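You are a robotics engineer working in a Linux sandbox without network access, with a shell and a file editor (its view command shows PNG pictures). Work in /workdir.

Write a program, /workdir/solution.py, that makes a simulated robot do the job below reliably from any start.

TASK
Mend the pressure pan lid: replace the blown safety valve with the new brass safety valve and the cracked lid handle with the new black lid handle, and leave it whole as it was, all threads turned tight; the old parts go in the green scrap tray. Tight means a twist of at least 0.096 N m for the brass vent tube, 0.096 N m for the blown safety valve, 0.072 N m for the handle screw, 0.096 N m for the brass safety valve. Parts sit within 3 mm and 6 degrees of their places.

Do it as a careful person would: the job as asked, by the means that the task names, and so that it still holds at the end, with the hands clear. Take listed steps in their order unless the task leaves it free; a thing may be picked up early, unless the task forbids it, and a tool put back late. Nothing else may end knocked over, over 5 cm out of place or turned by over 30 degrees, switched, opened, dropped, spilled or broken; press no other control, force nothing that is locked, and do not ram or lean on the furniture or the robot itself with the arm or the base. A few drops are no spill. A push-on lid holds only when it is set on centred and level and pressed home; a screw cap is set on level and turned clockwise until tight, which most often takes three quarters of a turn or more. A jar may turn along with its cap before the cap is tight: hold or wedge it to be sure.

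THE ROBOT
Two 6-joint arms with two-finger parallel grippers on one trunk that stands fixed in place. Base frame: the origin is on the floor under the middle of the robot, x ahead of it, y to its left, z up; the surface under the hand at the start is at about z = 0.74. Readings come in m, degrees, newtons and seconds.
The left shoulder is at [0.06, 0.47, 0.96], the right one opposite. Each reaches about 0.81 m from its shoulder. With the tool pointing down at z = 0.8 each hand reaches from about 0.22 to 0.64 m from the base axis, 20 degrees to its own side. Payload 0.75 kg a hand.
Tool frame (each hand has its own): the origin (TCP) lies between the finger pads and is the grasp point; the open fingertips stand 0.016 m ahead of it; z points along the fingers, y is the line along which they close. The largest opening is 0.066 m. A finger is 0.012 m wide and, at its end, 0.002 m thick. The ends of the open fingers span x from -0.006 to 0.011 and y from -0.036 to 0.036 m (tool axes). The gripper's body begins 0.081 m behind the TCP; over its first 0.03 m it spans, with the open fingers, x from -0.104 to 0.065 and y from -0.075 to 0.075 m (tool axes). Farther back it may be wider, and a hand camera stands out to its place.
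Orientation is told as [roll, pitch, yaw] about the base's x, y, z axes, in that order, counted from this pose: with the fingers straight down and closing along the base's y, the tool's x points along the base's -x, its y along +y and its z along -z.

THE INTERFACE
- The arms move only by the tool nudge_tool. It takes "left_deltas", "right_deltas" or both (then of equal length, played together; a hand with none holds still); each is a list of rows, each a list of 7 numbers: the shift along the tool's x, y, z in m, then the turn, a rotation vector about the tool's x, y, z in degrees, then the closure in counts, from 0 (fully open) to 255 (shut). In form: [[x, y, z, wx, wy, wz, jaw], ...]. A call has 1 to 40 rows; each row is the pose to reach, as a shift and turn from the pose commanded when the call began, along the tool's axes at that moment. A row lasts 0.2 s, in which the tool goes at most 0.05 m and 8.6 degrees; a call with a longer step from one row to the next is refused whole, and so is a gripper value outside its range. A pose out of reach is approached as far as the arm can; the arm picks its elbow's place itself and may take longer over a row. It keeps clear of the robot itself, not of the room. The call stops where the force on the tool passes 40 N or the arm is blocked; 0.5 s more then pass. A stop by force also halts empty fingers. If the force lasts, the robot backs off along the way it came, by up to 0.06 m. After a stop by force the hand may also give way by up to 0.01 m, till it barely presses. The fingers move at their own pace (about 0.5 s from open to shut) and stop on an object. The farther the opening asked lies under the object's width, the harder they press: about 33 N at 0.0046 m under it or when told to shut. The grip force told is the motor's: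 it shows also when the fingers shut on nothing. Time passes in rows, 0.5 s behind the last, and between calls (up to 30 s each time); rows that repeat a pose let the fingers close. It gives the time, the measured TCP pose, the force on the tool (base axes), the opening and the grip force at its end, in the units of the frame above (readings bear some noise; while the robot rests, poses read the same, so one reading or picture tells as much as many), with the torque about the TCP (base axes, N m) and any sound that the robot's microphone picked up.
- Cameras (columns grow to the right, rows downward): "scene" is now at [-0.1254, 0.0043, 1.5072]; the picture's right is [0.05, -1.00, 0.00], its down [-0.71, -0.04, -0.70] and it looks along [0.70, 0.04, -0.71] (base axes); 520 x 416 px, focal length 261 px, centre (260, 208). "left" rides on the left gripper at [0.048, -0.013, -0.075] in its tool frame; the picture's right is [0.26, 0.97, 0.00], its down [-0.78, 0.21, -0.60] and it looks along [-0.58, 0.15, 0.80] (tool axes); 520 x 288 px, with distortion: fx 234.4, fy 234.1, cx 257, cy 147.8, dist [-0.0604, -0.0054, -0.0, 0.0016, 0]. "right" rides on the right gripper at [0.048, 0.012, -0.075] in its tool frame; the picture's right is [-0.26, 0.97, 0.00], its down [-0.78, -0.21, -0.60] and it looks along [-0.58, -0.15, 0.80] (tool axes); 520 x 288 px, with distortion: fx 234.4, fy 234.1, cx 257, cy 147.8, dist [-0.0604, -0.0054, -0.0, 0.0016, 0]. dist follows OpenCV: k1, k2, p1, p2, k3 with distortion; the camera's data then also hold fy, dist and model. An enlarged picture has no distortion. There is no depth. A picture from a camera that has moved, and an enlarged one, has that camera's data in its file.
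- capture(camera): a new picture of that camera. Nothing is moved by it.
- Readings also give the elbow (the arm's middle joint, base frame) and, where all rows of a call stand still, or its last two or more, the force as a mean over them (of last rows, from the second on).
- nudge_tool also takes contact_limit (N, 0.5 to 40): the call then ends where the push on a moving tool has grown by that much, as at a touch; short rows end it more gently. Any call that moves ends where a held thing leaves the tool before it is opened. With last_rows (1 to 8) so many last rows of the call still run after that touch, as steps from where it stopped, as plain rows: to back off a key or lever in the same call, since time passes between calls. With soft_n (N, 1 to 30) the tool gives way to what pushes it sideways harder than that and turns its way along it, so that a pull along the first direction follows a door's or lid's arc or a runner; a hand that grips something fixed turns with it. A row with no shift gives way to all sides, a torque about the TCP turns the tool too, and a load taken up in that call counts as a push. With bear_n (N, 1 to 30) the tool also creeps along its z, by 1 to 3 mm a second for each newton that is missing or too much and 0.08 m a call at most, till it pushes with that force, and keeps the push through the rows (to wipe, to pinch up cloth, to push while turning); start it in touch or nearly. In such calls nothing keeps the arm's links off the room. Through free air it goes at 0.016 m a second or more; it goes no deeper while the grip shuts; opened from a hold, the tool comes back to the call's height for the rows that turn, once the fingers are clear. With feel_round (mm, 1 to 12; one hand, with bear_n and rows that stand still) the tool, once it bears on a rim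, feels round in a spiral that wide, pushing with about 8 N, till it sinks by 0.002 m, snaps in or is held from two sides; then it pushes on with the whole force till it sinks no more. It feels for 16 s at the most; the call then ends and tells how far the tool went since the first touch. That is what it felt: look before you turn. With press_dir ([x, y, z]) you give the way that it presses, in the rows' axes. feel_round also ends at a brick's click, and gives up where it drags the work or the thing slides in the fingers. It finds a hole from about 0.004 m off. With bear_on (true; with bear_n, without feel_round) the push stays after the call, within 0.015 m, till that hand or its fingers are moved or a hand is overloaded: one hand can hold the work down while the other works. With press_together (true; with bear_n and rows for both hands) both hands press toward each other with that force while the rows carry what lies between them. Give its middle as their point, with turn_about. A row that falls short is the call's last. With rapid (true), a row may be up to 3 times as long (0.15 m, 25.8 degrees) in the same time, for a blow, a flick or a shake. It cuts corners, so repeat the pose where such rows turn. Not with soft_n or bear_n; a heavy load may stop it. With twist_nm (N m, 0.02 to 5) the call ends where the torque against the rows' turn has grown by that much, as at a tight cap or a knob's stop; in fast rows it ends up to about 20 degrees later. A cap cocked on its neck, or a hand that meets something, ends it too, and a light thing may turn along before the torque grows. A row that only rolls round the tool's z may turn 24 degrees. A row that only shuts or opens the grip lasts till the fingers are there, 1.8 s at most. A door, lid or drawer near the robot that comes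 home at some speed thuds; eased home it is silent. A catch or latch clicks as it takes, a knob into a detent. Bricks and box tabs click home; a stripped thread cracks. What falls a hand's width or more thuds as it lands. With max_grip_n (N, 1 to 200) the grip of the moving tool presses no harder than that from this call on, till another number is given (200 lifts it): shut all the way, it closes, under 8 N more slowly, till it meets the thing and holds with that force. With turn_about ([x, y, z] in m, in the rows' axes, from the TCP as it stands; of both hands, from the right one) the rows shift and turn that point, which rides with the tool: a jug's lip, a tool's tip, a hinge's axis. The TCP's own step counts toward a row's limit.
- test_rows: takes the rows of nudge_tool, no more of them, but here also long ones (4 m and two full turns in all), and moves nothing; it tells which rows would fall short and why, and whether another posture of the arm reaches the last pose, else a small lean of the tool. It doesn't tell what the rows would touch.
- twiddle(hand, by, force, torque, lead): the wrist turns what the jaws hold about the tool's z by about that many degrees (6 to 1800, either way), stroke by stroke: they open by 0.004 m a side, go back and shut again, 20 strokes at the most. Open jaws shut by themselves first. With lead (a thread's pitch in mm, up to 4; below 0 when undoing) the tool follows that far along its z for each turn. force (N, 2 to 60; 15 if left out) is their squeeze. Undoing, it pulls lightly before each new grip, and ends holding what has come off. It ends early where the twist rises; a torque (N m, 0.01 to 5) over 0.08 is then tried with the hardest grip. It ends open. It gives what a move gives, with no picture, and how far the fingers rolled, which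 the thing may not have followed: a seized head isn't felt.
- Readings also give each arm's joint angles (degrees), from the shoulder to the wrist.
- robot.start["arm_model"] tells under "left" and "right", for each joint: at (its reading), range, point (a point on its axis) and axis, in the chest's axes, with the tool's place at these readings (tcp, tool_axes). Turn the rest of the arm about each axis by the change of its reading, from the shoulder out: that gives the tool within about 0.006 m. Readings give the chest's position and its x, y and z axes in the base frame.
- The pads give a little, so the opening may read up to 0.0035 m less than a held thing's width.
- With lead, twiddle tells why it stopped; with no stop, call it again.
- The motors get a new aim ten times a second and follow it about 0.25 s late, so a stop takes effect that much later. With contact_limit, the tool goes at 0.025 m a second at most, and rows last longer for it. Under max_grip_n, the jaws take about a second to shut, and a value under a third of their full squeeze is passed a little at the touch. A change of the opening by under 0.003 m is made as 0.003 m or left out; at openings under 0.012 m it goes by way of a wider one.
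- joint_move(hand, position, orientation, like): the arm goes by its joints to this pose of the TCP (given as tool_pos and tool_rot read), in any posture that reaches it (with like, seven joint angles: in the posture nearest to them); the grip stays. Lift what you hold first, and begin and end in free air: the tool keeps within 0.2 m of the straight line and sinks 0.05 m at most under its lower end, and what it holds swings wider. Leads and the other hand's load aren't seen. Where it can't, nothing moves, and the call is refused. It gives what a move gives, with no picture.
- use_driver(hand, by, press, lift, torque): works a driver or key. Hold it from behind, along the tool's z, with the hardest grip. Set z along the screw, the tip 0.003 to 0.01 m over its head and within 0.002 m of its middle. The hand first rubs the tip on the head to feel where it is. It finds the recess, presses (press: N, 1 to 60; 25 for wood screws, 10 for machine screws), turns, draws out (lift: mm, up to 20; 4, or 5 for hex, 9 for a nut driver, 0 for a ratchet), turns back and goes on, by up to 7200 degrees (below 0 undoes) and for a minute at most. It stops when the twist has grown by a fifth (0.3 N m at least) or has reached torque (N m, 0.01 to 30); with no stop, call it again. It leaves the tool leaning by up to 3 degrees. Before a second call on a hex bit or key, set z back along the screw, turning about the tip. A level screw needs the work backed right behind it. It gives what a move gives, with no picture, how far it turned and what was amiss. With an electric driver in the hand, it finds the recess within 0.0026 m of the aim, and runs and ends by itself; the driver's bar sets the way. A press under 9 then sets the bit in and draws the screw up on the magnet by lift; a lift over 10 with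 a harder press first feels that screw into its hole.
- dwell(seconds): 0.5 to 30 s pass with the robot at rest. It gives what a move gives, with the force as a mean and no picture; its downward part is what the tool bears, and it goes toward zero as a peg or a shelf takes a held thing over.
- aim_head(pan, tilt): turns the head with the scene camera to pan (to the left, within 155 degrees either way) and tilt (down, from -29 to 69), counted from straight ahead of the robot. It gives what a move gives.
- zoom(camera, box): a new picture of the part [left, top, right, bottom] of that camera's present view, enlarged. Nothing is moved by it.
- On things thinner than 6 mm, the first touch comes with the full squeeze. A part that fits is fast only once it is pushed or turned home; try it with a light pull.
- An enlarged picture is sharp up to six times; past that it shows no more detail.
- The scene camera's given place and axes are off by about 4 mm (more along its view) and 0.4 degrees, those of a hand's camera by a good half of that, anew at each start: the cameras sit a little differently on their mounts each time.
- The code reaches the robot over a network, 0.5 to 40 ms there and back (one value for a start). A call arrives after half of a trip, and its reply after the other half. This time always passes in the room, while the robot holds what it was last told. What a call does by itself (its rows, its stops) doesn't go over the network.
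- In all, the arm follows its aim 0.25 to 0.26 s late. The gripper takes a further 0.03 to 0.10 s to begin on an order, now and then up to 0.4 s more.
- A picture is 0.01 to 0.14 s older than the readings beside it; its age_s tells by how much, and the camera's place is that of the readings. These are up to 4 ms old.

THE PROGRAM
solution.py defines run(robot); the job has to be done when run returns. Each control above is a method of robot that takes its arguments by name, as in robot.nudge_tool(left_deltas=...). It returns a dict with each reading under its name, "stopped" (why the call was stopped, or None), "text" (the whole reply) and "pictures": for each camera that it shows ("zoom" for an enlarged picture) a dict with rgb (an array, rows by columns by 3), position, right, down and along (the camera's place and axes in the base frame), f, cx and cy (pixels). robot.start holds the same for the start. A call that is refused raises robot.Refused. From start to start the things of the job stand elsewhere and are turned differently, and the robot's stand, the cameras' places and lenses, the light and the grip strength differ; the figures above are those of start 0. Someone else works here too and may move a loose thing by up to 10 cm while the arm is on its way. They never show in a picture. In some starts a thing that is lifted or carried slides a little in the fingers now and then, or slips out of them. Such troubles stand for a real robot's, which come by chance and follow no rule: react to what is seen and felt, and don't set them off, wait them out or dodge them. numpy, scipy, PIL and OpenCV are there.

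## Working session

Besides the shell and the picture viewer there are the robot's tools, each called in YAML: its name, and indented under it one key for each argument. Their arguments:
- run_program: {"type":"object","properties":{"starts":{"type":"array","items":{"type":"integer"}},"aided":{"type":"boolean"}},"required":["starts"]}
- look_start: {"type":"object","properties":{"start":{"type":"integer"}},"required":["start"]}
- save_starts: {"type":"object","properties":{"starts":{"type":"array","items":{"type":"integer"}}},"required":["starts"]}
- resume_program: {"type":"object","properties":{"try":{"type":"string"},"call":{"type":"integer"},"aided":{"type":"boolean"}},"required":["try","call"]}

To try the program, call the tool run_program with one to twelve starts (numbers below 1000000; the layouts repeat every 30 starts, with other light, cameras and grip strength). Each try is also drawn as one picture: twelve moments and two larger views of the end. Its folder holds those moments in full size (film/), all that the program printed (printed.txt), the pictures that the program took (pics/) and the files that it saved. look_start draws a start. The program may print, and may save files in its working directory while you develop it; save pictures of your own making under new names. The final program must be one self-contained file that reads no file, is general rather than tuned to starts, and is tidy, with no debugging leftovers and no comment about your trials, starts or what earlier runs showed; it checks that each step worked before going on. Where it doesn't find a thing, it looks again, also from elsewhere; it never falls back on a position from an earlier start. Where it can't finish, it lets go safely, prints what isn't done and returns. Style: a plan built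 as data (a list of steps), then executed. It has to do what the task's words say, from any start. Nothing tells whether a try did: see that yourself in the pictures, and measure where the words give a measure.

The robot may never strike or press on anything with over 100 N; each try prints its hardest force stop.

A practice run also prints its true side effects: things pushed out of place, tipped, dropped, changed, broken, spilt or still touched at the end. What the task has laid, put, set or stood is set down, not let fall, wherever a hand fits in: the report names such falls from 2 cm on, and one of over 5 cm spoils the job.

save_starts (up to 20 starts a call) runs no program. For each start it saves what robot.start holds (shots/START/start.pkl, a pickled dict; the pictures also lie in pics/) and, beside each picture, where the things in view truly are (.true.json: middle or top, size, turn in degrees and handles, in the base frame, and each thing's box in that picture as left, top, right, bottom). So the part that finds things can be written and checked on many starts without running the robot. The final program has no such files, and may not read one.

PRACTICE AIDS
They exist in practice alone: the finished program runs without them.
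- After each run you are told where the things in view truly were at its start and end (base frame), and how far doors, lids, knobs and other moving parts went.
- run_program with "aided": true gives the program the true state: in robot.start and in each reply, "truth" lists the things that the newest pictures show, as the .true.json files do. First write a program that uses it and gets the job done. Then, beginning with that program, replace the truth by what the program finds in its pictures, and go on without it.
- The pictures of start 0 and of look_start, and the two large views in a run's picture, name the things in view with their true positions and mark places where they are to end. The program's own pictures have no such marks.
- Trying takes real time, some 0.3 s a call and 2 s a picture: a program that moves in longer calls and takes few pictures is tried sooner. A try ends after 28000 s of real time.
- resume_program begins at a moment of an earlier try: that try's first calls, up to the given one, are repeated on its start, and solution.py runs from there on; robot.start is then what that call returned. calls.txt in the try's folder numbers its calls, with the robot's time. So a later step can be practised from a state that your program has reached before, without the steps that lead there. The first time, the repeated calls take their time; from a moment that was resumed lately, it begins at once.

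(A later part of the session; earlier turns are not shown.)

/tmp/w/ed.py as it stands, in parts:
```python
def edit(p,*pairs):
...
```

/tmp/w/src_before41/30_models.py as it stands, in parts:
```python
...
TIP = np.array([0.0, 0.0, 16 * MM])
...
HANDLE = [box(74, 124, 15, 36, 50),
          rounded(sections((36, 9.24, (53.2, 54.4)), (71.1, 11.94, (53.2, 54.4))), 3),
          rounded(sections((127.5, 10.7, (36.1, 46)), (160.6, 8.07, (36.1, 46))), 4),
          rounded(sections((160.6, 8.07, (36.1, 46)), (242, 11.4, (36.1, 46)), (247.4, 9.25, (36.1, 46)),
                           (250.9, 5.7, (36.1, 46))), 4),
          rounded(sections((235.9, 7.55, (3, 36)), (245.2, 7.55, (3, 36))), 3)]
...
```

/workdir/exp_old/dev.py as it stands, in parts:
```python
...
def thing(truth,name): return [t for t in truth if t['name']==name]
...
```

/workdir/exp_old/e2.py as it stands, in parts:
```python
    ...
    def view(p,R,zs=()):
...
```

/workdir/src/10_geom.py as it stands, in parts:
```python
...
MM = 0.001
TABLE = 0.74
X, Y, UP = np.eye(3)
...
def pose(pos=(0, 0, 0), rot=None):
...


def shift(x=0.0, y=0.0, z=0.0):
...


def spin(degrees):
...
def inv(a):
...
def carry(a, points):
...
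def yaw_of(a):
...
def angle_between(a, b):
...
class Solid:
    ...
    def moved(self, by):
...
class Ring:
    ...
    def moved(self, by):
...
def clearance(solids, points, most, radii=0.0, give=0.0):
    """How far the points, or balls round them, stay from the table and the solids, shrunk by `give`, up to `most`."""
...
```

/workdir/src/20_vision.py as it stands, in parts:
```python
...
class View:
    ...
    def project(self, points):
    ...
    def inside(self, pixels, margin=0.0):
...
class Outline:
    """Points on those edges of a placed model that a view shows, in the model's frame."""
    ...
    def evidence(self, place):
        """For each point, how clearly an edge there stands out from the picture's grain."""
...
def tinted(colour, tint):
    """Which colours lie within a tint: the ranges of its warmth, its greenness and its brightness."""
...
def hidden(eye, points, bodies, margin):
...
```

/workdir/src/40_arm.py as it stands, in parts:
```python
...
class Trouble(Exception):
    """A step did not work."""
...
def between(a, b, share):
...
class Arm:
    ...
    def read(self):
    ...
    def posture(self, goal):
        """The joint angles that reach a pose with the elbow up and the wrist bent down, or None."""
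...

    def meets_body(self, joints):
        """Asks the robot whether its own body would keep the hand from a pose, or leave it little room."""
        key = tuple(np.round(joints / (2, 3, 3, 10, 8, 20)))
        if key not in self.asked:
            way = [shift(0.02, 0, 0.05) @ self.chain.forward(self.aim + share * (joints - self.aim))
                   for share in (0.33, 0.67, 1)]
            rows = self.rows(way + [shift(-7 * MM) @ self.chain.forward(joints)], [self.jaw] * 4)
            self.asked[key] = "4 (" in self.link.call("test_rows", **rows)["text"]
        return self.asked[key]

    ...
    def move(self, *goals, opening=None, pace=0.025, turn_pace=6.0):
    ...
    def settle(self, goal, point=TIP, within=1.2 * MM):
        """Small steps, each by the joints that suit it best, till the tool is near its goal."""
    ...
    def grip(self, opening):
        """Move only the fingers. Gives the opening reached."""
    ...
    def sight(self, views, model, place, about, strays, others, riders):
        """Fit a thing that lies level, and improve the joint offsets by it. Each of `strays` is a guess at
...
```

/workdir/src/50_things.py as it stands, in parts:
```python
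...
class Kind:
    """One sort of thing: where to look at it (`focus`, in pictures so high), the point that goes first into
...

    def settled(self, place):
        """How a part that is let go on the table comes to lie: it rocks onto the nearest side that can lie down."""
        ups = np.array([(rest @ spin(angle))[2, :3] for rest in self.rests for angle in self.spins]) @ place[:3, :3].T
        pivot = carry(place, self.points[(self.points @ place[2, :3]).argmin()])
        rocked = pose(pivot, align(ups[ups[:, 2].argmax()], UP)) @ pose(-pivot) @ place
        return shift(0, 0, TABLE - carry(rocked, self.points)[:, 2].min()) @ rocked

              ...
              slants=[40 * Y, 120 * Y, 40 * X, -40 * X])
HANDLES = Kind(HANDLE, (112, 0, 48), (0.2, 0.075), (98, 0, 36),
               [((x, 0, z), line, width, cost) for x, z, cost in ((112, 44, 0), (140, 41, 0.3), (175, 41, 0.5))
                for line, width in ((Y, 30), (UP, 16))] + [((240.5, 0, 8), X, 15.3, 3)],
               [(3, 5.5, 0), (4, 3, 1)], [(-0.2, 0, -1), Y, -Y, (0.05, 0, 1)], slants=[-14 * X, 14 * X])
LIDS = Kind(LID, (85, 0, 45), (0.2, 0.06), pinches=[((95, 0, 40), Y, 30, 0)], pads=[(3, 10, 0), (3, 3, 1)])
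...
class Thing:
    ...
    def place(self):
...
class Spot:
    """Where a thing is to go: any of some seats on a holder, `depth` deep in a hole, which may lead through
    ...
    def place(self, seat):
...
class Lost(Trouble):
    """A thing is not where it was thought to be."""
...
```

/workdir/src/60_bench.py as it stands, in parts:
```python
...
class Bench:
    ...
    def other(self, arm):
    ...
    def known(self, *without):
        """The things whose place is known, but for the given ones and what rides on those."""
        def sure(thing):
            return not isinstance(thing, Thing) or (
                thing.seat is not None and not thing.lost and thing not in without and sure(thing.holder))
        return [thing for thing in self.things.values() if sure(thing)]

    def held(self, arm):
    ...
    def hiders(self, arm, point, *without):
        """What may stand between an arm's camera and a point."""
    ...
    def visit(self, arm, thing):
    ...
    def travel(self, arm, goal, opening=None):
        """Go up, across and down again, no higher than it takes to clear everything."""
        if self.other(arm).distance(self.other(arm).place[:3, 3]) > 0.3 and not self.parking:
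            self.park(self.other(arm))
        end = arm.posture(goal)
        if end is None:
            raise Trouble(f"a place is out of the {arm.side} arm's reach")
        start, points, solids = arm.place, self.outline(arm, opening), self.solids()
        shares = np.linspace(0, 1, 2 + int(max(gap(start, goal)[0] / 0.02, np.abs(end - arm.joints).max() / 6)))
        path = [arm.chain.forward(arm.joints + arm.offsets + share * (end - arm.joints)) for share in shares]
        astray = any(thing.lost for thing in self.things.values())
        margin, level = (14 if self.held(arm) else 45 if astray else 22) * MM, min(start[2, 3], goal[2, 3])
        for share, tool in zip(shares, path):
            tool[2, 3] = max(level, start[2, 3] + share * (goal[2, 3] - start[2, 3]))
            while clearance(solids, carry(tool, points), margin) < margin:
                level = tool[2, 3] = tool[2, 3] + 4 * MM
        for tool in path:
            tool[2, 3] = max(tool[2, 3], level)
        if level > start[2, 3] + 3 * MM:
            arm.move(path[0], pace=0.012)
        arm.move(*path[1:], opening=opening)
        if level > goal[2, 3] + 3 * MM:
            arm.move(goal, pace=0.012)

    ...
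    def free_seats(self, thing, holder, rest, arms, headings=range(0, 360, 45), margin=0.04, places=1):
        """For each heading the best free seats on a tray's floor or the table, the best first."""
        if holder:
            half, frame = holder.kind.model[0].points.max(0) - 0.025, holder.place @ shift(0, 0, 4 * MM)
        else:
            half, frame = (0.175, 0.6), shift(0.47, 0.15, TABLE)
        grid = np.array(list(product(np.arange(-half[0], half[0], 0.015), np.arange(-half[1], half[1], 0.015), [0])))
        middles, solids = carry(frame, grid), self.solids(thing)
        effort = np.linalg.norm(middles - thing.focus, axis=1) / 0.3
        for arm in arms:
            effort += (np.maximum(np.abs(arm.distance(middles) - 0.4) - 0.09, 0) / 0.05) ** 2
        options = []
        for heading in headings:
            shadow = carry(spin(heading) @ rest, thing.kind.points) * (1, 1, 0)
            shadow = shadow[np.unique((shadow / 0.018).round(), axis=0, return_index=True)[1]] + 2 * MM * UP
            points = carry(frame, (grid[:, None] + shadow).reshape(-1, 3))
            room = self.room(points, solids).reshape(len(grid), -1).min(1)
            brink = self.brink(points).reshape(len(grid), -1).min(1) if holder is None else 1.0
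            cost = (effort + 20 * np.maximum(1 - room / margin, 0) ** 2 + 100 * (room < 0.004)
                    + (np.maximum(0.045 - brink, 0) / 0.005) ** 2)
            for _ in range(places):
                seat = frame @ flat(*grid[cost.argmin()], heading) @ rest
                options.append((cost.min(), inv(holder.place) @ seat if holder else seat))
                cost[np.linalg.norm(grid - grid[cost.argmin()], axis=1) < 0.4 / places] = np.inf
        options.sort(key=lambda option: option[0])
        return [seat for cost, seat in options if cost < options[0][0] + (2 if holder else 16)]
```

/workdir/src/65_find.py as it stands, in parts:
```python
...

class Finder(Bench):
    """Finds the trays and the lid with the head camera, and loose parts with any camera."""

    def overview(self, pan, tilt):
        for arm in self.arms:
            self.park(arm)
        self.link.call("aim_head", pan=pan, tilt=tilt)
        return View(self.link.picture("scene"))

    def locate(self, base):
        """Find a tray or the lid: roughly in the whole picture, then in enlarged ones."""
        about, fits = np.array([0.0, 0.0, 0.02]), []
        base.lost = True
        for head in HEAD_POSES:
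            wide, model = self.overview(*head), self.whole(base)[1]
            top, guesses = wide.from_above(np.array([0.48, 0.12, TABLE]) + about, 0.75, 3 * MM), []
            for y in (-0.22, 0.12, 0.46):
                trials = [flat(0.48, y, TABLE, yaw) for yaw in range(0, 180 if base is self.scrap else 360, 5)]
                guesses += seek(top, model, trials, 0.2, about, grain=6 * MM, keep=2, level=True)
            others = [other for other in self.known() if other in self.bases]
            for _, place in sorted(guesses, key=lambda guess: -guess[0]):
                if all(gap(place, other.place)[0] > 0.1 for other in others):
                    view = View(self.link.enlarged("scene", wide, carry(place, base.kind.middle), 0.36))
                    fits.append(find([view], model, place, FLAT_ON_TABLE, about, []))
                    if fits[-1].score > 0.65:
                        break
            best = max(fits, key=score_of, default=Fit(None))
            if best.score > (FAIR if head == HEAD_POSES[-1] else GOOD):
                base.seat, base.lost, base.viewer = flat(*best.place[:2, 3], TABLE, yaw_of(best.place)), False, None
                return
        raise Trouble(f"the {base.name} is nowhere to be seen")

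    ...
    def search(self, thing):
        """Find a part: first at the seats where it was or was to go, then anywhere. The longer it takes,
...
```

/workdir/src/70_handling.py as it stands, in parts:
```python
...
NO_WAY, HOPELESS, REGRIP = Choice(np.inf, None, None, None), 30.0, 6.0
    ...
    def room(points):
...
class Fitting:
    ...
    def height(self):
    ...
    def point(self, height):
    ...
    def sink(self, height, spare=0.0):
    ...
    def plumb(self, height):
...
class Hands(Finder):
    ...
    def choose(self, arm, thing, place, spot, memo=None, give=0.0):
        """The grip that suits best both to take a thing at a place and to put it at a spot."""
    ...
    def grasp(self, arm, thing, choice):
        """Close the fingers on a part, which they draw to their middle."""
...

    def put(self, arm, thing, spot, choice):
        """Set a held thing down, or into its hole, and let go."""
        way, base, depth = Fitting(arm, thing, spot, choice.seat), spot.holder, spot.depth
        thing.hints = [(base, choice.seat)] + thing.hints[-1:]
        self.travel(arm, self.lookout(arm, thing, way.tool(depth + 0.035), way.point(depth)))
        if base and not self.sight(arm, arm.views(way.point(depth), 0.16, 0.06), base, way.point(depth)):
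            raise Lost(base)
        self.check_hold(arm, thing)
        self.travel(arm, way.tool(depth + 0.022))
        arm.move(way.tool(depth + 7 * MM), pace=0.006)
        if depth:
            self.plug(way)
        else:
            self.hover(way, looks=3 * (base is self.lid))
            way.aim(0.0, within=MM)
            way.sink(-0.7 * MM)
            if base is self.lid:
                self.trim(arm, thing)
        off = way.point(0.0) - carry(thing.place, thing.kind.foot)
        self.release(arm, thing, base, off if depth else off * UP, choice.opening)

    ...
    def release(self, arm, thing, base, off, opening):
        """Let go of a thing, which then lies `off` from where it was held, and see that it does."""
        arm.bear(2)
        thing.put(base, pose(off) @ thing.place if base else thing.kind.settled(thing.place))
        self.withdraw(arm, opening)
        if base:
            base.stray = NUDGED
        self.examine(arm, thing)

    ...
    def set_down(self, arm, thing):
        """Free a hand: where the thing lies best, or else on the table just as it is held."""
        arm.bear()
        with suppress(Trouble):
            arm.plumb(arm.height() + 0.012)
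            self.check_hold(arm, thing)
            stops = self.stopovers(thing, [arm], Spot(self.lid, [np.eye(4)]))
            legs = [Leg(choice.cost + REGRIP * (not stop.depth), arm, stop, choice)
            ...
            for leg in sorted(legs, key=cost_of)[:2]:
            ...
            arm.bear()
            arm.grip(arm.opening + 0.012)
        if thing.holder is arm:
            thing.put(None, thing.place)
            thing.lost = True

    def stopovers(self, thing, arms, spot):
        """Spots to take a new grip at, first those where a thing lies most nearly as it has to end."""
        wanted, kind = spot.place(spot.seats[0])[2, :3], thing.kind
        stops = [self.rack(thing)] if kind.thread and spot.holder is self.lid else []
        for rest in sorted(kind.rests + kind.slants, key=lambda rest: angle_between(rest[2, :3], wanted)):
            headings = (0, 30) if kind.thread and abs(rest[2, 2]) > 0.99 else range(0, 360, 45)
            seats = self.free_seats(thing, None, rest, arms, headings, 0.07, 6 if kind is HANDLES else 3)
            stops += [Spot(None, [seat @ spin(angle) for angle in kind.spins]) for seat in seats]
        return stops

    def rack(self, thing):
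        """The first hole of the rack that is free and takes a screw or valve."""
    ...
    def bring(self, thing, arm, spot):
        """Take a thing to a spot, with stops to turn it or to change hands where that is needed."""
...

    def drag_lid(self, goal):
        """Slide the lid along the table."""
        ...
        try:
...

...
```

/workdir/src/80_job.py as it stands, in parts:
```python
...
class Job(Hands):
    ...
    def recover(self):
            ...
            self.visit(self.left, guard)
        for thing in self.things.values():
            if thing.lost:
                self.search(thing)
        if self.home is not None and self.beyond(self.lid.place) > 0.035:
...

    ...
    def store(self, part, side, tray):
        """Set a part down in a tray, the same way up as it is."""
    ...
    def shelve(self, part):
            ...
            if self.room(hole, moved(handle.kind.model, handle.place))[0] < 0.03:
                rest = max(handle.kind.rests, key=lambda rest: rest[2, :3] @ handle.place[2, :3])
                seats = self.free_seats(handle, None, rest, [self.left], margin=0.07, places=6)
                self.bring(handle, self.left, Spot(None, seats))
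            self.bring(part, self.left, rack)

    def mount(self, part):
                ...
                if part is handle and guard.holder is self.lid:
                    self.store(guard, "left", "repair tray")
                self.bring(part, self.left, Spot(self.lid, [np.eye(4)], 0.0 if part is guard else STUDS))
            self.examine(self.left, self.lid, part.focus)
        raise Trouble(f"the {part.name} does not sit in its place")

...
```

View /workdir/view/pv.png

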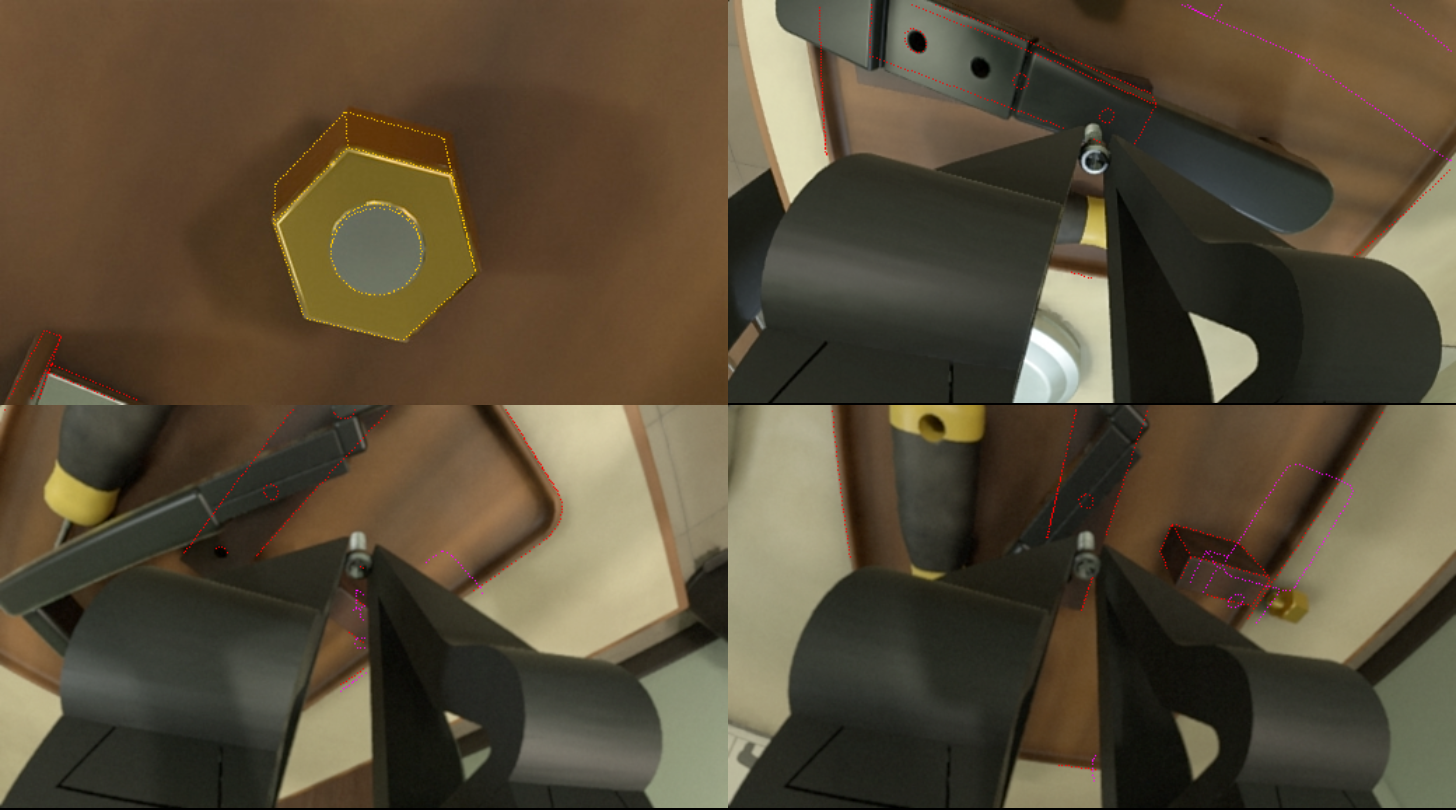

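```bash
cd /workdir && python3 - <<'E'
exec(open('/tmp/w/ed.py').read())
edit('src/50_things.py',
('''    def settled(self, place):''','''    def nearest_rest(self, place):
        return max(self.rests, key=lambda rest: rest[2, :3] @ place[2, :3])

    def settled(self, place):'''),
('''HANDLES = Kind(HANDLE, (112''','''HEEL = np.array([240.5, 0, 8])
HANDLES = Kind(HANDLE, (112'''),
('''[((240.5, 0, 8), X, 15.3, 3)],
               [(3, 5.5, 0), (4, 3, 1)], [(-0.2, 0, -1), Y, -Y, (0.05, 0, 1)], slants=[-14 * X, 14 * X])''',
'''[(HEEL, X, 15.3, 3)],
               [(3, 5.5, 0), (4, 3, 1)], [(-0.2, 0, -1), Y, -Y, (0.05, 0, 1)],
               slants=[angle * X for angle in (-14, 14, -103, 103)])'''))
edit('src/60_bench.py',
('''        """The things whose place is known, but for the given ones and what rides on those."""
        def sure(thing):
            return not isinstance(thing, Thing) or (
                thing.seat is not None and not thing.lost and thing not in without and sure(thing.holder))
''','''        """The things whose place is known, but for the given ones and what rides on those. A tray or the lid
        that is lost is still taken to be about where it was."""
        def sure(thing):
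            return not isinstance(thing, Thing) or (thing.seat is not None and thing not in without
                                                    and (thing in self.bases or not thing.lost) and sure(thing.holder))
'''),
('''(14 if self.held(arm) else 45 if astray else 22) * MM''','''(45 if astray else 14 if self.held(arm) else 22) * MM'''),
('''        """For each heading the best free seats on a tray's floor or the table, the best first."""''',
'''        """For each heading the best free seats on a tray's floor or the table, the best first. They keep well
        away from where a lost thing was."""'''),
('''        middles, solids = carry(frame, grid), self.solids(thing)
''','''        middles, solids = carry(frame, grid), self.solids(thing)
        astray = [part.moved(other.place) for other in self.things.values() if other.lost and other.seat is not None
                  for part in other.kind.model if part.blocks]
'''),
('''            room = self.room(points, solids).reshape(len(grid), -1).min(1)
''','''            room = np.minimum(self.room(points, solids), self.room(points, astray) - 0.07).reshape(len(grid), -1).min(1)
'''))
edit('src/65_find.py',
('''class Finder(Bench):''','''def gone(view, thing, others):
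    """Whether a picture shows neither the edges nor the colour of a part where it should lie."""
    outline, body = Outline(view, thing.kind.model, thing.place, others), thing.kind.points * (1, 0.6, 1)
    body = carry(thing.place, body)
    shown = view.inside(view.project(body), 1) & ~hidden(view.eye, body, [other[:2] for other in others], 0.0)
    return (len(outline.points) >= 12 and shown.sum() >= 3 and outline.evidence(thing.place).mean() < 0.42
            and tinted(view.read(view.smooth, view.project(body[None, shown])), thing.tint).mean() < 0.5)


class Finder(Bench):'''),
('''others = [other for other in self.known() if other in self.bases]''','''others = [other for other in self.known(base) if other in self.bases]'''))
edit('src/70_handling.py',
('''    def put(self, arm, thing, spot, choice):''','''    def check_spot(self, arm, base, point):
        """See that a tray or the lid is still at its place, and that the new handle has not been moved on its tray."""
        views, handle = arm.views(point, 0.16, 0.06), self.plates[0]
        if not self.sight(arm, views, base, point):
            raise Lost(base)
        if base is self.tray is handle.holder and gone(views[0], handle, self.hiders(arm, handle.focus, handle)):
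            raise Lost(handle)

    def put(self, arm, thing, spot, choice):'''),
('''        if base and not self.sight(arm, arm.views(way.point(depth), 0.16, 0.06), base, way.point(depth)):
            raise Lost(base)
''','''        if base:
            self.check_spot(arm, base, way.point(depth))
'''),
('''            arm.grip(arm.opening + 0.012)
        if thing.holder is arm:''','''            arm.grip(arm.opening + 0.012)
            thing.hints = [(None, thing.place)]
        if thing.holder is arm:'''),
('''        """Spots to take a new grip at, first those where a thing lies most nearly as it has to end."""
        wanted, kind = spot.place(spot.seats[0])[2, :3], thing.kind
        stops = [self.rack(thing)] if kind.thread and spot.holder is self.lid else []
        for rest in sorted(kind.rests + kind.slants, key=lambda rest: angle_between(rest[2, :3], wanted)):
''','''        """Spots to take a new grip at, first those where a thing lies most nearly as it has to end.
        The rack serves only while it is known to be clear."""
        wanted, kind, clear = spot.place(spot.seats[0])[2, :3], thing.kind, not (self.tray.lost or self.plates[0].lost)
        stops = [self.rack(thing)] if kind.thread and spot.holder is self.lid and clear else []
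        rests = [kind.nearest_rest(thing.place)] if kind is HANDLES else kind.rests + kind.slants
        for rest in sorted(rests, key=lambda rest: angle_between(rest[2, :3], wanted)):
'''),
('''    def drag_lid(self, goal):''','''    def plan_roll(self, arm, thing, place, memo):
        """The best way to turn a handle that lies on its back or side about its length, on the spot."""
        best, solids = NO_WAY, self.solids(thing)
        for slant in thing.kind.slants:
            seat = spin(yaw_of(place) - yaw_of(slant)) @ slant
            seat = pose(carry(place - seat, HEEL * MM) * (1, 1, 0) + (TABLE + 4 * MM) * UP) @ seat
            if (seat[2, 2] > place[2, 2] and 65 < angle_between(seat[2, :3], place[2, :3]) < 88
                    and clearance(solids, carry(seat, thing.kind.points), 4 * MM) > 3 * MM):
                choice = self.choose(arm, thing, place, Spot(None, [seat]), memo)
                if choice.cost < best.cost and arm.can_pass(place @ choice.grip.tool, seat @ choice.grip.tool):
                    best = choice
        return best

    def roll_over(self, arm, thing, choice):
        """Turn a handle by its heel. The hand backs out along the fingers, as the handle comes to lie over them."""
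        self.grasp(arm, thing, choice)
        goal = choice.seat @ inv(thing.seat)
        arm.plumb(arm.height() + 0.01)
        arm.move(shift(0, 0, 8 * MM) @ goal, pace=0.006, turn_pace=4.0)
        arm.settle(shift(0, 0, 4 * MM) @ goal)
        arm.sink(carry(goal, TIP)[2])
        arm.grip(choice.opening)
        thing.put(None, thing.kind.settled(thing.place))
        arm.move(arm.place @ shift(0, 0, -0.05), pace=0.006)
        self.visit(arm, thing)

    def stand_up(self, arm, thing):
        """Bring a handle that has fallen over back on its heel, where the table has room for that."""
        kind = thing.kind
        for _ in range(6):
            rest, memo = kind.nearest_rest(thing.place), {}
            if rest is kind.rests[0]:
                return
            level = thing.holder is None and angle_between(rest[2, :3], thing.place[2, :3]) < 10
            here = self.plan_roll(arm, thing, thing.place, memo) if level else NO_WAY
            seats = self.free_seats(thing, None, rest, [arm], range(0, 360, 30), 0.04, 6) if here.cost > 15 else []
            costs = [self.plan_roll(arm, thing, seat, memo).cost for seat in seats]
            least = min(costs, default=np.inf)
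            if here.cost < least + 5:
                self.roll_over(arm, thing, here)
            elif least < np.inf:
                self.bring(thing, arm, Spot(None, [seat for seat, cost in zip(seats, costs) if cost < least + 2]))
            else:
                break
        raise Trouble(f"the {thing.name} could not be stood up")

    def drag_lid(self, goal):'''))
edit('src/40_arm.py',
('''    def meets_body(self, joints):''','''    def can_pass(self, start, goal):
        """Whether the arm can go straight from one pose to another without a change of posture."""
        postures = [self.posture(between(start, goal, share)) for share in np.linspace(0, 1, 7)]
        return all(joints is not None for joints in postures) and np.abs(np.diff(postures, axis=0)).max() < 35

    def meets_body(self, joints):'''))
edit('src/80_job.py',
('''        for thing in self.things.values():
            if thing.lost:
                self.search(thing)''','''        for thing in sorted(self.things.values(), key=attrgetter("kind.size"), reverse=True):
            if thing.lost:
                self.search(thing)'''),
('''                rest = max(handle.kind.rests, key=lambda rest: rest[2, :3] @ handle.place[2, :3])
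                seats = self.free_seats(handle, None, rest, [self.left], margin=0.07, places=6)
''','''                rest = handle.kind.nearest_rest(handle.place)
                seats = self.free_seats(handle, None, rest, [self.left], margin=0.07, places=6)
'''),
('''                    self.store(guard, "left", "repair tray")
''','''                    self.store(guard, "left", "repair tray")
                if part is handle:
                    self.stand_up(self.left, handle)
'''))
E
python3 tools/lint.py 2>&1 | tail -3; cat tools/lint.py | head -20; cat tools/mockdev.py | head -70
```

```text
undefined set()
2600 lines; longest 120
import ast,glob,re,collections
s=''.join(open(f).read() for f in sorted(glob.glob('/workdir/src/*.py'))); t=ast.parse(s)
uses=collections.Counter()
for n in ast.walk(t):
    if isinstance(n,ast.Name) and isinstance(n.ctx,ast.Load): uses[n.id]+=1
    if isinstance(n,ast.Attribute) and isinstance(n.ctx,ast.Load): uses[n.attr]+=1
for n in ast.walk(t):
    if isinstance(n,(ast.FunctionDef,ast.ClassDef)) and not uses[n.name] and n.name not in('__init__','run'): print('unused def',n.name)
    if isinstance(n,(ast.Import,ast.ImportFrom)):
        for a in n.names:
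            if not uses[a.asname or a.name]: print('unused import',a.name)
    if isinstance(n,ast.Attribute) and isinstance(n.ctx,ast.Store) and not uses[n.attr]: print('unused attr',n.attr)
    if isinstance(n,ast.FunctionDef):
        loads={m.id for m in ast.walk(n) if isinstance(m,ast.Name) and isinstance(m.ctx,ast.Load)}
        for v in {m.id for m in ast.walk(n) if isinstance(m,ast.Name) and isinstance(m.ctx,ast.Store)}|{a.arg for a in n.args.args}:
            if v not in loads and v not in('_','self'): print('unused local',n.name,v)
for n in t.body:
    if isinstance(n,ast.Assign):
        for m in ast.walk(n):
            if isinstance(m,ast.Name) and isinstance(m.ctx,ast.Store) and not uses[m.id] and m.id!='_': print('unused global',m.id)
"""The mock with the dev wrappers on top, through run(), to catch crashes in dev code."""
import os,sys; os.makedirs('/tmp/md',exist_ok=True); os.chdir('/tmp/md')
src=open('/workdir/tools/mock.py').read().split("_seize=Hands.seize")[0]; exec(src)
class FV: id=0; camera=np.eye(4)
Arm.views=lambda s,point,*spans:[FV()]*len(spans)
_mz=Hands.seize
def seize(s,arm,thing,c): WIDTH[arm.side]=c.grip.width-0.0013; _mz(s,arm,thing,c)
Hands.seize=seize
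_me=Job.engage
def eng(s,part,sign): WIDTH['left']=0.017 if part.kind is VALVES else 0.0077; return _me(s,part,sign)
Job.engage=eng
ONCE=[False,True]; MOCK=1
Job.lid_follows=lambda s,arm,start,h: bool(ONCE) and ONCE.pop(0)
for f in ('dev','watch','opt',*sys.argv[2:]): exec(compile(open(f'/workdir/exp/{f}.py').read(),f,'exec'))
LAST[0]=(1,1,0)
_ji=Job.__init__
class Hold(list):
    def __getattr__(s,k): return getattr(s[0],k)
JOB=Hold([None])
n=int(sys.argv[1]); LAY=layout(n); run(Robot(n))
```

```bash
cd /workdir; ls; ls runs | tail -20; cmp solution.py old/solution_042.py && echo same; wc -l src/*.py; python3 tools/lint.py
```

```text
__pycache__
exp
exp_old
mk.sh
old
pics
res.sh
runs
shots
solution.py
src
src_029
src_030
src_bak1
src_bak2
src_old
start0
tools
tools_old
view
041_start105
041_start106
041_start91
041_start92
041_start95
041_start96
041_start98
041_start99
042_start108
042_start109
042_start20
042_start21
042_start22
042_start23
042_start24
042_start25
042_start26
042_start27
042_start28
042_start29
same
   213 src/10_geom.py
   289 src/20_vision.py
    76 src/30_models.py
   424 src/40_arm.py
   168 src/50_things.py
   228 src/60_bench.py
   264 src/65_find.py
   535 src/70_handling.py
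   335 src/80_job.py
    67 src/90_plan.py
  2599 total
undefined set()
2600 lines; longest 120
```

```bash
cd /workdir; mkdir -p /tmp/s42; tar xzf old/src_042.tgz -C /tmp/s42; ls /tmp/s42 /tmp/s42/*; diff -u /tmp/s42/src src | head -700
```

```text
/tmp/s42:
src

/tmp/s42/src:
10_geom.py
20_vision.py
30_models.py
40_arm.py
50_things.py
60_bench.py
65_find.py
70_handling.py
80_job.py
90_plan.py
diff -u /tmp/s42/src/40_arm.py src/40_arm.py
--- /tmp/s42/src/40_arm.py	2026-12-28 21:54:03.000000000 +0000
+++ src/40_arm.py	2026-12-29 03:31:48.632164418 +0000
@@ -171,6 +171,11 @@
         natural = joints[0] < 70 and joints[2] > 25 and joints[4] > 8 and abs(joints[3]) < 110
         return joints if inside.all() and natural else None
 
+    def can_pass(self, start, goal):
+        """Whether the arm can go straight from one pose to another without a change of posture."""
+        postures = [self.posture(between(start, goal, share)) for share in np.linspace(0, 1, 7)]
+        return all(joints is not None for joints in postures) and np.abs(np.diff(postures, axis=0)).max() < 35
+
     def meets_body(self, joints):
         """Asks the robot whether its own body would keep the hand from a pose, or leave it little room."""
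         key = tuple(np.round(joints / (2, 3, 3, 10, 8, 20)))
diff -u /tmp/s42/src/50_things.py src/50_things.py
--- /tmp/s42/src/50_things.py	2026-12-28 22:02:34.000000000 +0000
+++ src/50_things.py	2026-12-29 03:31:48.628801555 +0000
@@ -53,6 +53,9 @@
             tilts = [0 * X, 22 * X, -22 * X] + [side * Y * min(22, 2 / self.size) for side in (-1, 1)]
             self.leans = [lying(pose(rot=turn(tilt)) @ rest) for rest in self.rests for tilt in tilts]
 
+    def nearest_rest(self, place):
+        return max(self.rests, key=lambda rest: rest[2, :3] @ place[2, :3])
+
     def settled(self, place):
         """How a part that is let go on the table comes to lie: it rocks onto the nearest side that can lie down."""
         ups = np.array([(rest @ spin(angle))[2, :3] for rest in self.rests for angle in self.spins]) @ place[:3, :3].T
@@ -82,10 +85,12 @@
               [((122, 0, 63), Y, 33.6, 0), ((100, 0, 51), Y, 26, 3), ((88, 0, 51), UP, 2, 3), ((122, 0, 64), X, 2, 3)],
               [(2.5, 6, 0), (4, 3, 1)], [-UP, X, (-0.09, 1, 0), (-0.09, -1, 0), (-0.41, 0, 0.91)],
               slants=[40 * Y, 120 * Y, 40 * X, -40 * X])
+HEEL = np.array([240.5, 0, 8])
 HANDLES = Kind(HANDLE, (112, 0, 48), (0.2, 0.075), (98, 0, 36),
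                [((x, 0, z), line, width, cost) for x, z, cost in ((112, 44, 0), (140, 41, 0.3), (175, 41, 0.5))
-                for line, width in ((Y, 30), (UP, 16))] + [((240.5, 0, 8), X, 15.3, 3)],
-               [(3, 5.5, 0), (4, 3, 1)], [(-0.2, 0, -1), Y, -Y, (0.05, 0, 1)], slants=[-14 * X, 14 * X])
+                for line, width in ((Y, 30), (UP, 16))] + [(HEEL, X, 15.3, 3)],
+               [(3, 5.5, 0), (4, 3, 1)], [(-0.2, 0, -1), Y, -Y, (0.05, 0, 1)],
+               slants=[angle * X for angle in (-14, 14, -103, 103)])
 LIDS = Kind(LID, (85, 0, 45), (0.2, 0.06), pinches=[((95, 0, 40), Y, 30, 0)], pads=[(3, 10, 0), (3, 3, 1)])
 TRAYS = Kind(TRAY, (-50, 0, 19), (0.2, 0.06))
 SCRAPS = Kind(SCRAP, (0, 0, 15), (0.3,))
diff -u /tmp/s42/src/60_bench.py src/60_bench.py
--- /tmp/s42/src/60_bench.py	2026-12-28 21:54:03.000000000 +0000
+++ src/60_bench.py	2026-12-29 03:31:48.629490413 +0000
@@ -38,10 +38,11 @@
         return min(self.arms, key=lambda arm: arm.distance(point) - 0.12 * (arm is (rather or self.left)))
 
     def known(self, *without):
-        """The things whose place is known, but for the given ones and what rides on those."""
+        """The things whose place is known, but for the given ones and what rides on those. A tray or the lid
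+        that is lost is still taken to be about where it was."""
         def sure(thing):
-            return not isinstance(thing, Thing) or (
-                thing.seat is not None and not thing.lost and thing not in without and sure(thing.holder))
+            return not isinstance(thing, Thing) or (thing.seat is not None and thing not in without
+                                                    and (thing in self.bases or not thing.lost) and sure(thing.holder))
         return [thing for thing in self.things.values() if sure(thing)]
 
     def held(self, arm):
@@ -156,7 +157,7 @@
         shares = np.linspace(0, 1, 2 + int(max(gap(start, goal)[0] / 0.02, np.abs(end - arm.joints).max() / 6)))
         path = [arm.chain.forward(arm.joints + arm.offsets + share * (end - arm.joints)) for share in shares]
         astray = any(thing.lost for thing in self.things.values())
-        margin, level = (14 if self.held(arm) else 45 if astray else 22) * MM, min(start[2, 3], goal[2, 3])
+        margin, level = (45 if astray else 14 if self.held(arm) else 22) * MM, min(start[2, 3], goal[2, 3])
         for share, tool in zip(shares, path):
             tool[2, 3] = max(level, start[2, 3] + share * (goal[2, 3] - start[2, 3]))
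             while clearance(solids, carry(tool, points), margin) < margin:
@@ -197,13 +198,16 @@
         return -(points[:, :2] @ self.edges[:, :2].T + self.edges[:, 2]).max(1)
 
     def free_seats(self, thing, holder, rest, arms, headings=range(0, 360, 45), margin=0.04, places=1):
-        """For each heading the best free seats on a tray's floor or the table, the best first."""
+        """For each heading the best free seats on a tray's floor or the table, the best first. They keep well
+        away from where a lost thing was."""
         if holder:
             half, frame = holder.kind.model[0].points.max(0) - 0.025, holder.place @ shift(0, 0, 4 * MM)
         else:
             half, frame = (0.175, 0.6), shift(0.47, 0.15, TABLE)
         grid = np.array(list(product(np.arange(-half[0], half[0], 0.015), np.arange(-half[1], half[1], 0.015), [0])))
         middles, solids = carry(frame, grid), self.solids(thing)
+        astray = [part.moved(other.place) for other in self.things.values() if other.lost and other.seat is not None
+                  for part in other.kind.model if part.blocks]
         effort = np.linalg.norm(middles - thing.focus, axis=1) / 0.3
         for arm in arms:
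             effort += (np.maximum(np.abs(arm.distance(middles) - 0.4) - 0.09, 0) / 0.05) ** 2
@@ -212,7 +216,7 @@
             shadow = carry(spin(heading) @ rest, thing.kind.points) * (1, 1, 0)
             shadow = shadow[np.unique((shadow / 0.018).round(), axis=0, return_index=True)[1]] + 2 * MM * UP
             points = carry(frame, (grid[:, None] + shadow).reshape(-1, 3))
-            room = self.room(points, solids).reshape(len(grid), -1).min(1)
+            room = np.minimum(self.room(points, solids), self.room(points, astray) - 0.07).reshape(len(grid), -1).min(1)
             brink = self.brink(points).reshape(len(grid), -1).min(1) if holder is None else 1.0
             cost = (effort + 20 * np.maximum(1 - room / margin, 0) ** 2 + 100 * (room < 0.004)
                     + (np.maximum(0.045 - brink, 0) / 0.005) ** 2)
diff -u /tmp/s42/src/65_find.py src/65_find.py
--- /tmp/s42/src/65_find.py	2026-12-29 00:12:29.000000000 +0000
+++ src/65_find.py	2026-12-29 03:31:48.630044178 +0000
@@ -29,6 +29,15 @@
     return edges * min(colour / 0.45, 1.0) * min(shown.mean() / 0.42, 1.0)
 
 
+def gone(view, thing, others):
+    """Whether a picture shows neither the edges nor the colour of a part where it should lie."""
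+    outline, body = Outline(view, thing.kind.model, thing.place, others), thing.kind.points * (1, 0.6, 1)
+    body = carry(thing.place, body)
+    shown = view.inside(view.project(body), 1) & ~hidden(view.eye, body, [other[:2] for other in others], 0.0)
+    return (len(outline.points) >= 12 and shown.sum() >= 3 and outline.evidence(thing.place).mean() < 0.42
+            and tinted(view.read(view.smooth, view.project(body[None, shown])), thing.tint).mean() < 0.5)
+
+
 class Finder(Bench):
     """Finds the trays and the lid with the head camera, and loose parts with any camera."""
 
@@ -48,7 +57,7 @@
             for y in (-0.22, 0.12, 0.46):
                 trials = [flat(0.48, y, TABLE, yaw) for yaw in range(0, 180 if base is self.scrap else 360, 5)]
                 guesses += seek(top, model, trials, 0.2, about, grain=6 * MM, keep=2, level=True)
-            others = [other for other in self.known() if other in self.bases]
+            others = [other for other in self.known(base) if other in self.bases]
             for _, place in sorted(guesses, key=lambda guess: -guess[0]):
                 if all(gap(place, other.place)[0] > 0.1 for other in others):
                     view = View(self.link.enlarged("scene", wide, carry(place, base.kind.middle), 0.36))
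diff -u /tmp/s42/src/70_handling.py src/70_handling.py
--- /tmp/s42/src/70_handling.py	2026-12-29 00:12:29.000000000 +0000
+++ src/70_handling.py	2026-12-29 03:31:48.630659752 +0000
@@ -232,13 +232,21 @@
         self.sight(arm, views, base, target)
         self.check_hold(arm, thing, views[::-1])
 
+    def check_spot(self, arm, base, point):
+        """See that a tray or the lid is still at its place, and that the new handle has not been moved on its tray."""
+        views, handle = arm.views(point, 0.16, 0.06), self.plates[0]
+        if not self.sight(arm, views, base, point):
+            raise Lost(base)
+        if base is self.tray is handle.holder and gone(views[0], handle, self.hiders(arm, handle.focus, handle)):
+            raise Lost(handle)
+
     def put(self, arm, thing, spot, choice):
         """Set a held thing down, or into its hole, and let go."""
         way, base, depth = Fitting(arm, thing, spot, choice.seat), spot.holder, spot.depth
         thing.hints = [(base, choice.seat)] + thing.hints[-1:]
         self.travel(arm, self.lookout(arm, thing, way.tool(depth + 0.035), way.point(depth)))
-        if base and not self.sight(arm, arm.views(way.point(depth), 0.16, 0.06), base, way.point(depth)):
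-            raise Lost(base)
+        if base:
+            self.check_spot(arm, base, way.point(depth))
         self.check_hold(arm, thing)
         self.travel(arm, way.tool(depth + 0.022))
         arm.move(way.tool(depth + 7 * MM), pace=0.006)
@@ -362,15 +370,18 @@
                     break
             arm.bear()
             arm.grip(arm.opening + 0.012)
+            thing.hints = [(None, thing.place)]
         if thing.holder is arm:
             thing.put(None, thing.place)
             thing.lost = True
 
     def stopovers(self, thing, arms, spot):
-        """Spots to take a new grip at, first those where a thing lies most nearly as it has to end."""
-        wanted, kind = spot.place(spot.seats[0])[2, :3], thing.kind
-        stops = [self.rack(thing)] if kind.thread and spot.holder is self.lid else []
-        for rest in sorted(kind.rests + kind.slants, key=lambda rest: angle_between(rest[2, :3], wanted)):
+        """Spots to take a new grip at, first those where a thing lies most nearly as it has to end.
+        The rack serves only while it is known to be clear."""
+        wanted, kind, clear = spot.place(spot.seats[0])[2, :3], thing.kind, not (self.tray.lost or self.plates[0].lost)
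+        stops = [self.rack(thing)] if kind.thread and spot.holder is self.lid and clear else []
+        rests = [kind.nearest_rest(thing.place)] if kind is HANDLES else kind.rests + kind.slants
+        for rest in sorted(rests, key=lambda rest: angle_between(rest[2, :3], wanted)):
             headings = (0, 30) if kind.thread and abs(rest[2, 2]) > 0.99 else range(0, 360, 45)
             seats = self.free_seats(thing, None, rest, arms, headings, 0.07, 6 if kind is HANDLES else 3)
             stops += [Spot(None, [seat @ spin(angle) for angle in kind.spins]) for seat in seats]
@@ -449,6 +460,52 @@
                 return
         raise Trouble(f"the {thing.name} could not be turned the right way up")
 
+    def plan_roll(self, arm, thing, place, memo):
+        """The best way to turn a handle that lies on its back or side about its length, on the spot."""
+        best, solids = NO_WAY, self.solids(thing)
+        for slant in thing.kind.slants:
+            seat = spin(yaw_of(place) - yaw_of(slant)) @ slant
+            seat = pose(carry(place - seat, HEEL * MM) * (1, 1, 0) + (TABLE + 4 * MM) * UP) @ seat
+            if (seat[2, 2] > place[2, 2] and 65 < angle_between(seat[2, :3], place[2, :3]) < 88
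+                    and clearance(solids, carry(seat, thing.kind.points), 4 * MM) > 3 * MM):
+                choice = self.choose(arm, thing, place, Spot(None, [seat]), memo)
+                if choice.cost < best.cost and arm.can_pass(place @ choice.grip.tool, seat @ choice.grip.tool):
+                    best = choice
+        return best
+
+    def roll_over(self, arm, thing, choice):
+        """Turn a handle by its heel. The hand backs out along the fingers, as the handle comes to lie over them."""
+        self.grasp(arm, thing, choice)
+        goal = choice.seat @ inv(thing.seat)
+        arm.plumb(arm.height() + 0.01)
+        arm.move(shift(0, 0, 8 * MM) @ goal, pace=0.006, turn_pace=4.0)
+        arm.settle(shift(0, 0, 4 * MM) @ goal)
+        arm.sink(carry(goal, TIP)[2])
+        arm.grip(choice.opening)
+        thing.put(None, thing.kind.settled(thing.place))
+        arm.move(arm.place @ shift(0, 0, -0.05), pace=0.006)
+        self.visit(arm, thing)
+
+    def stand_up(self, arm, thing):
+        """Bring a handle that has fallen over back on its heel, where the table has room for that."""
+        kind = thing.kind
+        for _ in range(6):
+            rest, memo = kind.nearest_rest(thing.place), {}
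+            if rest is kind.rests[0]:
+                return
+            level = thing.holder is None and angle_between(rest[2, :3], thing.place[2, :3]) < 10
+            here = self.plan_roll(arm, thing, thing.place, memo) if level else NO_WAY
+            seats = self.free_seats(thing, None, rest, [arm], range(0, 360, 30), 0.04, 6) if here.cost > 15 else []
+            costs = [self.plan_roll(arm, thing, seat, memo).cost for seat in seats]
+            least = min(costs, default=np.inf)
+            if here.cost < least + 5:
+                self.roll_over(arm, thing, here)
+            elif least < np.inf:
+                self.bring(thing, arm, Spot(None, [seat for seat, cost in zip(seats, costs) if cost < least + 2]))
+            else:
+                break
+        raise Trouble(f"the {thing.name} could not be stood up")
+
     def drag_lid(self, goal):
         """Slide the lid along the table."""
         arm, lid = self.left, self.lid
diff -u /tmp/s42/src/80_job.py src/80_job.py
--- /tmp/s42/src/80_job.py	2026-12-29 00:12:29.000000000 +0000
+++ src/80_job.py	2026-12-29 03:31:48.632674017 +0000
@@ -56,7 +56,7 @@
         riders, guard = self.whole(self.lid)[0], self.plates[-1]
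         if guard in riders and sum(thing.kind is SCREWS for thing in riders) < 2:
             self.visit(self.left, guard)
-        for thing in self.things.values():
+        for thing in sorted(self.things.values(), key=attrgetter("kind.size"), reverse=True):
             if thing.lost:
                 self.search(thing)
         if self.home is not None and self.beyond(self.lid.place) > 0.035:
@@ -113,7 +113,7 @@
             rack, handle = self.rack(part), self.plates[0]
             hole = carry(rack.place(rack.seats[0]), [part.kind.foot])
             if self.room(hole, moved(handle.kind.model, handle.place))[0] < 0.03:
-                rest = max(handle.kind.rests, key=lambda rest: rest[2, :3] @ handle.place[2, :3])
+                rest = handle.kind.nearest_rest(handle.place)
                 seats = self.free_seats(handle, None, rest, [self.left], margin=0.07, places=6)
                 self.bring(handle, self.left, Spot(None, seats))
             self.bring(part, self.left, rack)
@@ -134,6 +134,8 @@
                     self.shelve(screw)
                 if part is handle and guard.holder is self.lid:
                     self.store(guard, "left", "repair tray")
+                if part is handle:
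+                    self.stand_up(self.left, handle)
                 self.bring(part, self.left, Spot(self.lid, [np.eye(4)], 0.0 if part is guard else STUDS))
             self.examine(self.left, self.lid, part.focus)
         raise Trouble(f"the {part.name} does not sit in its place")
```

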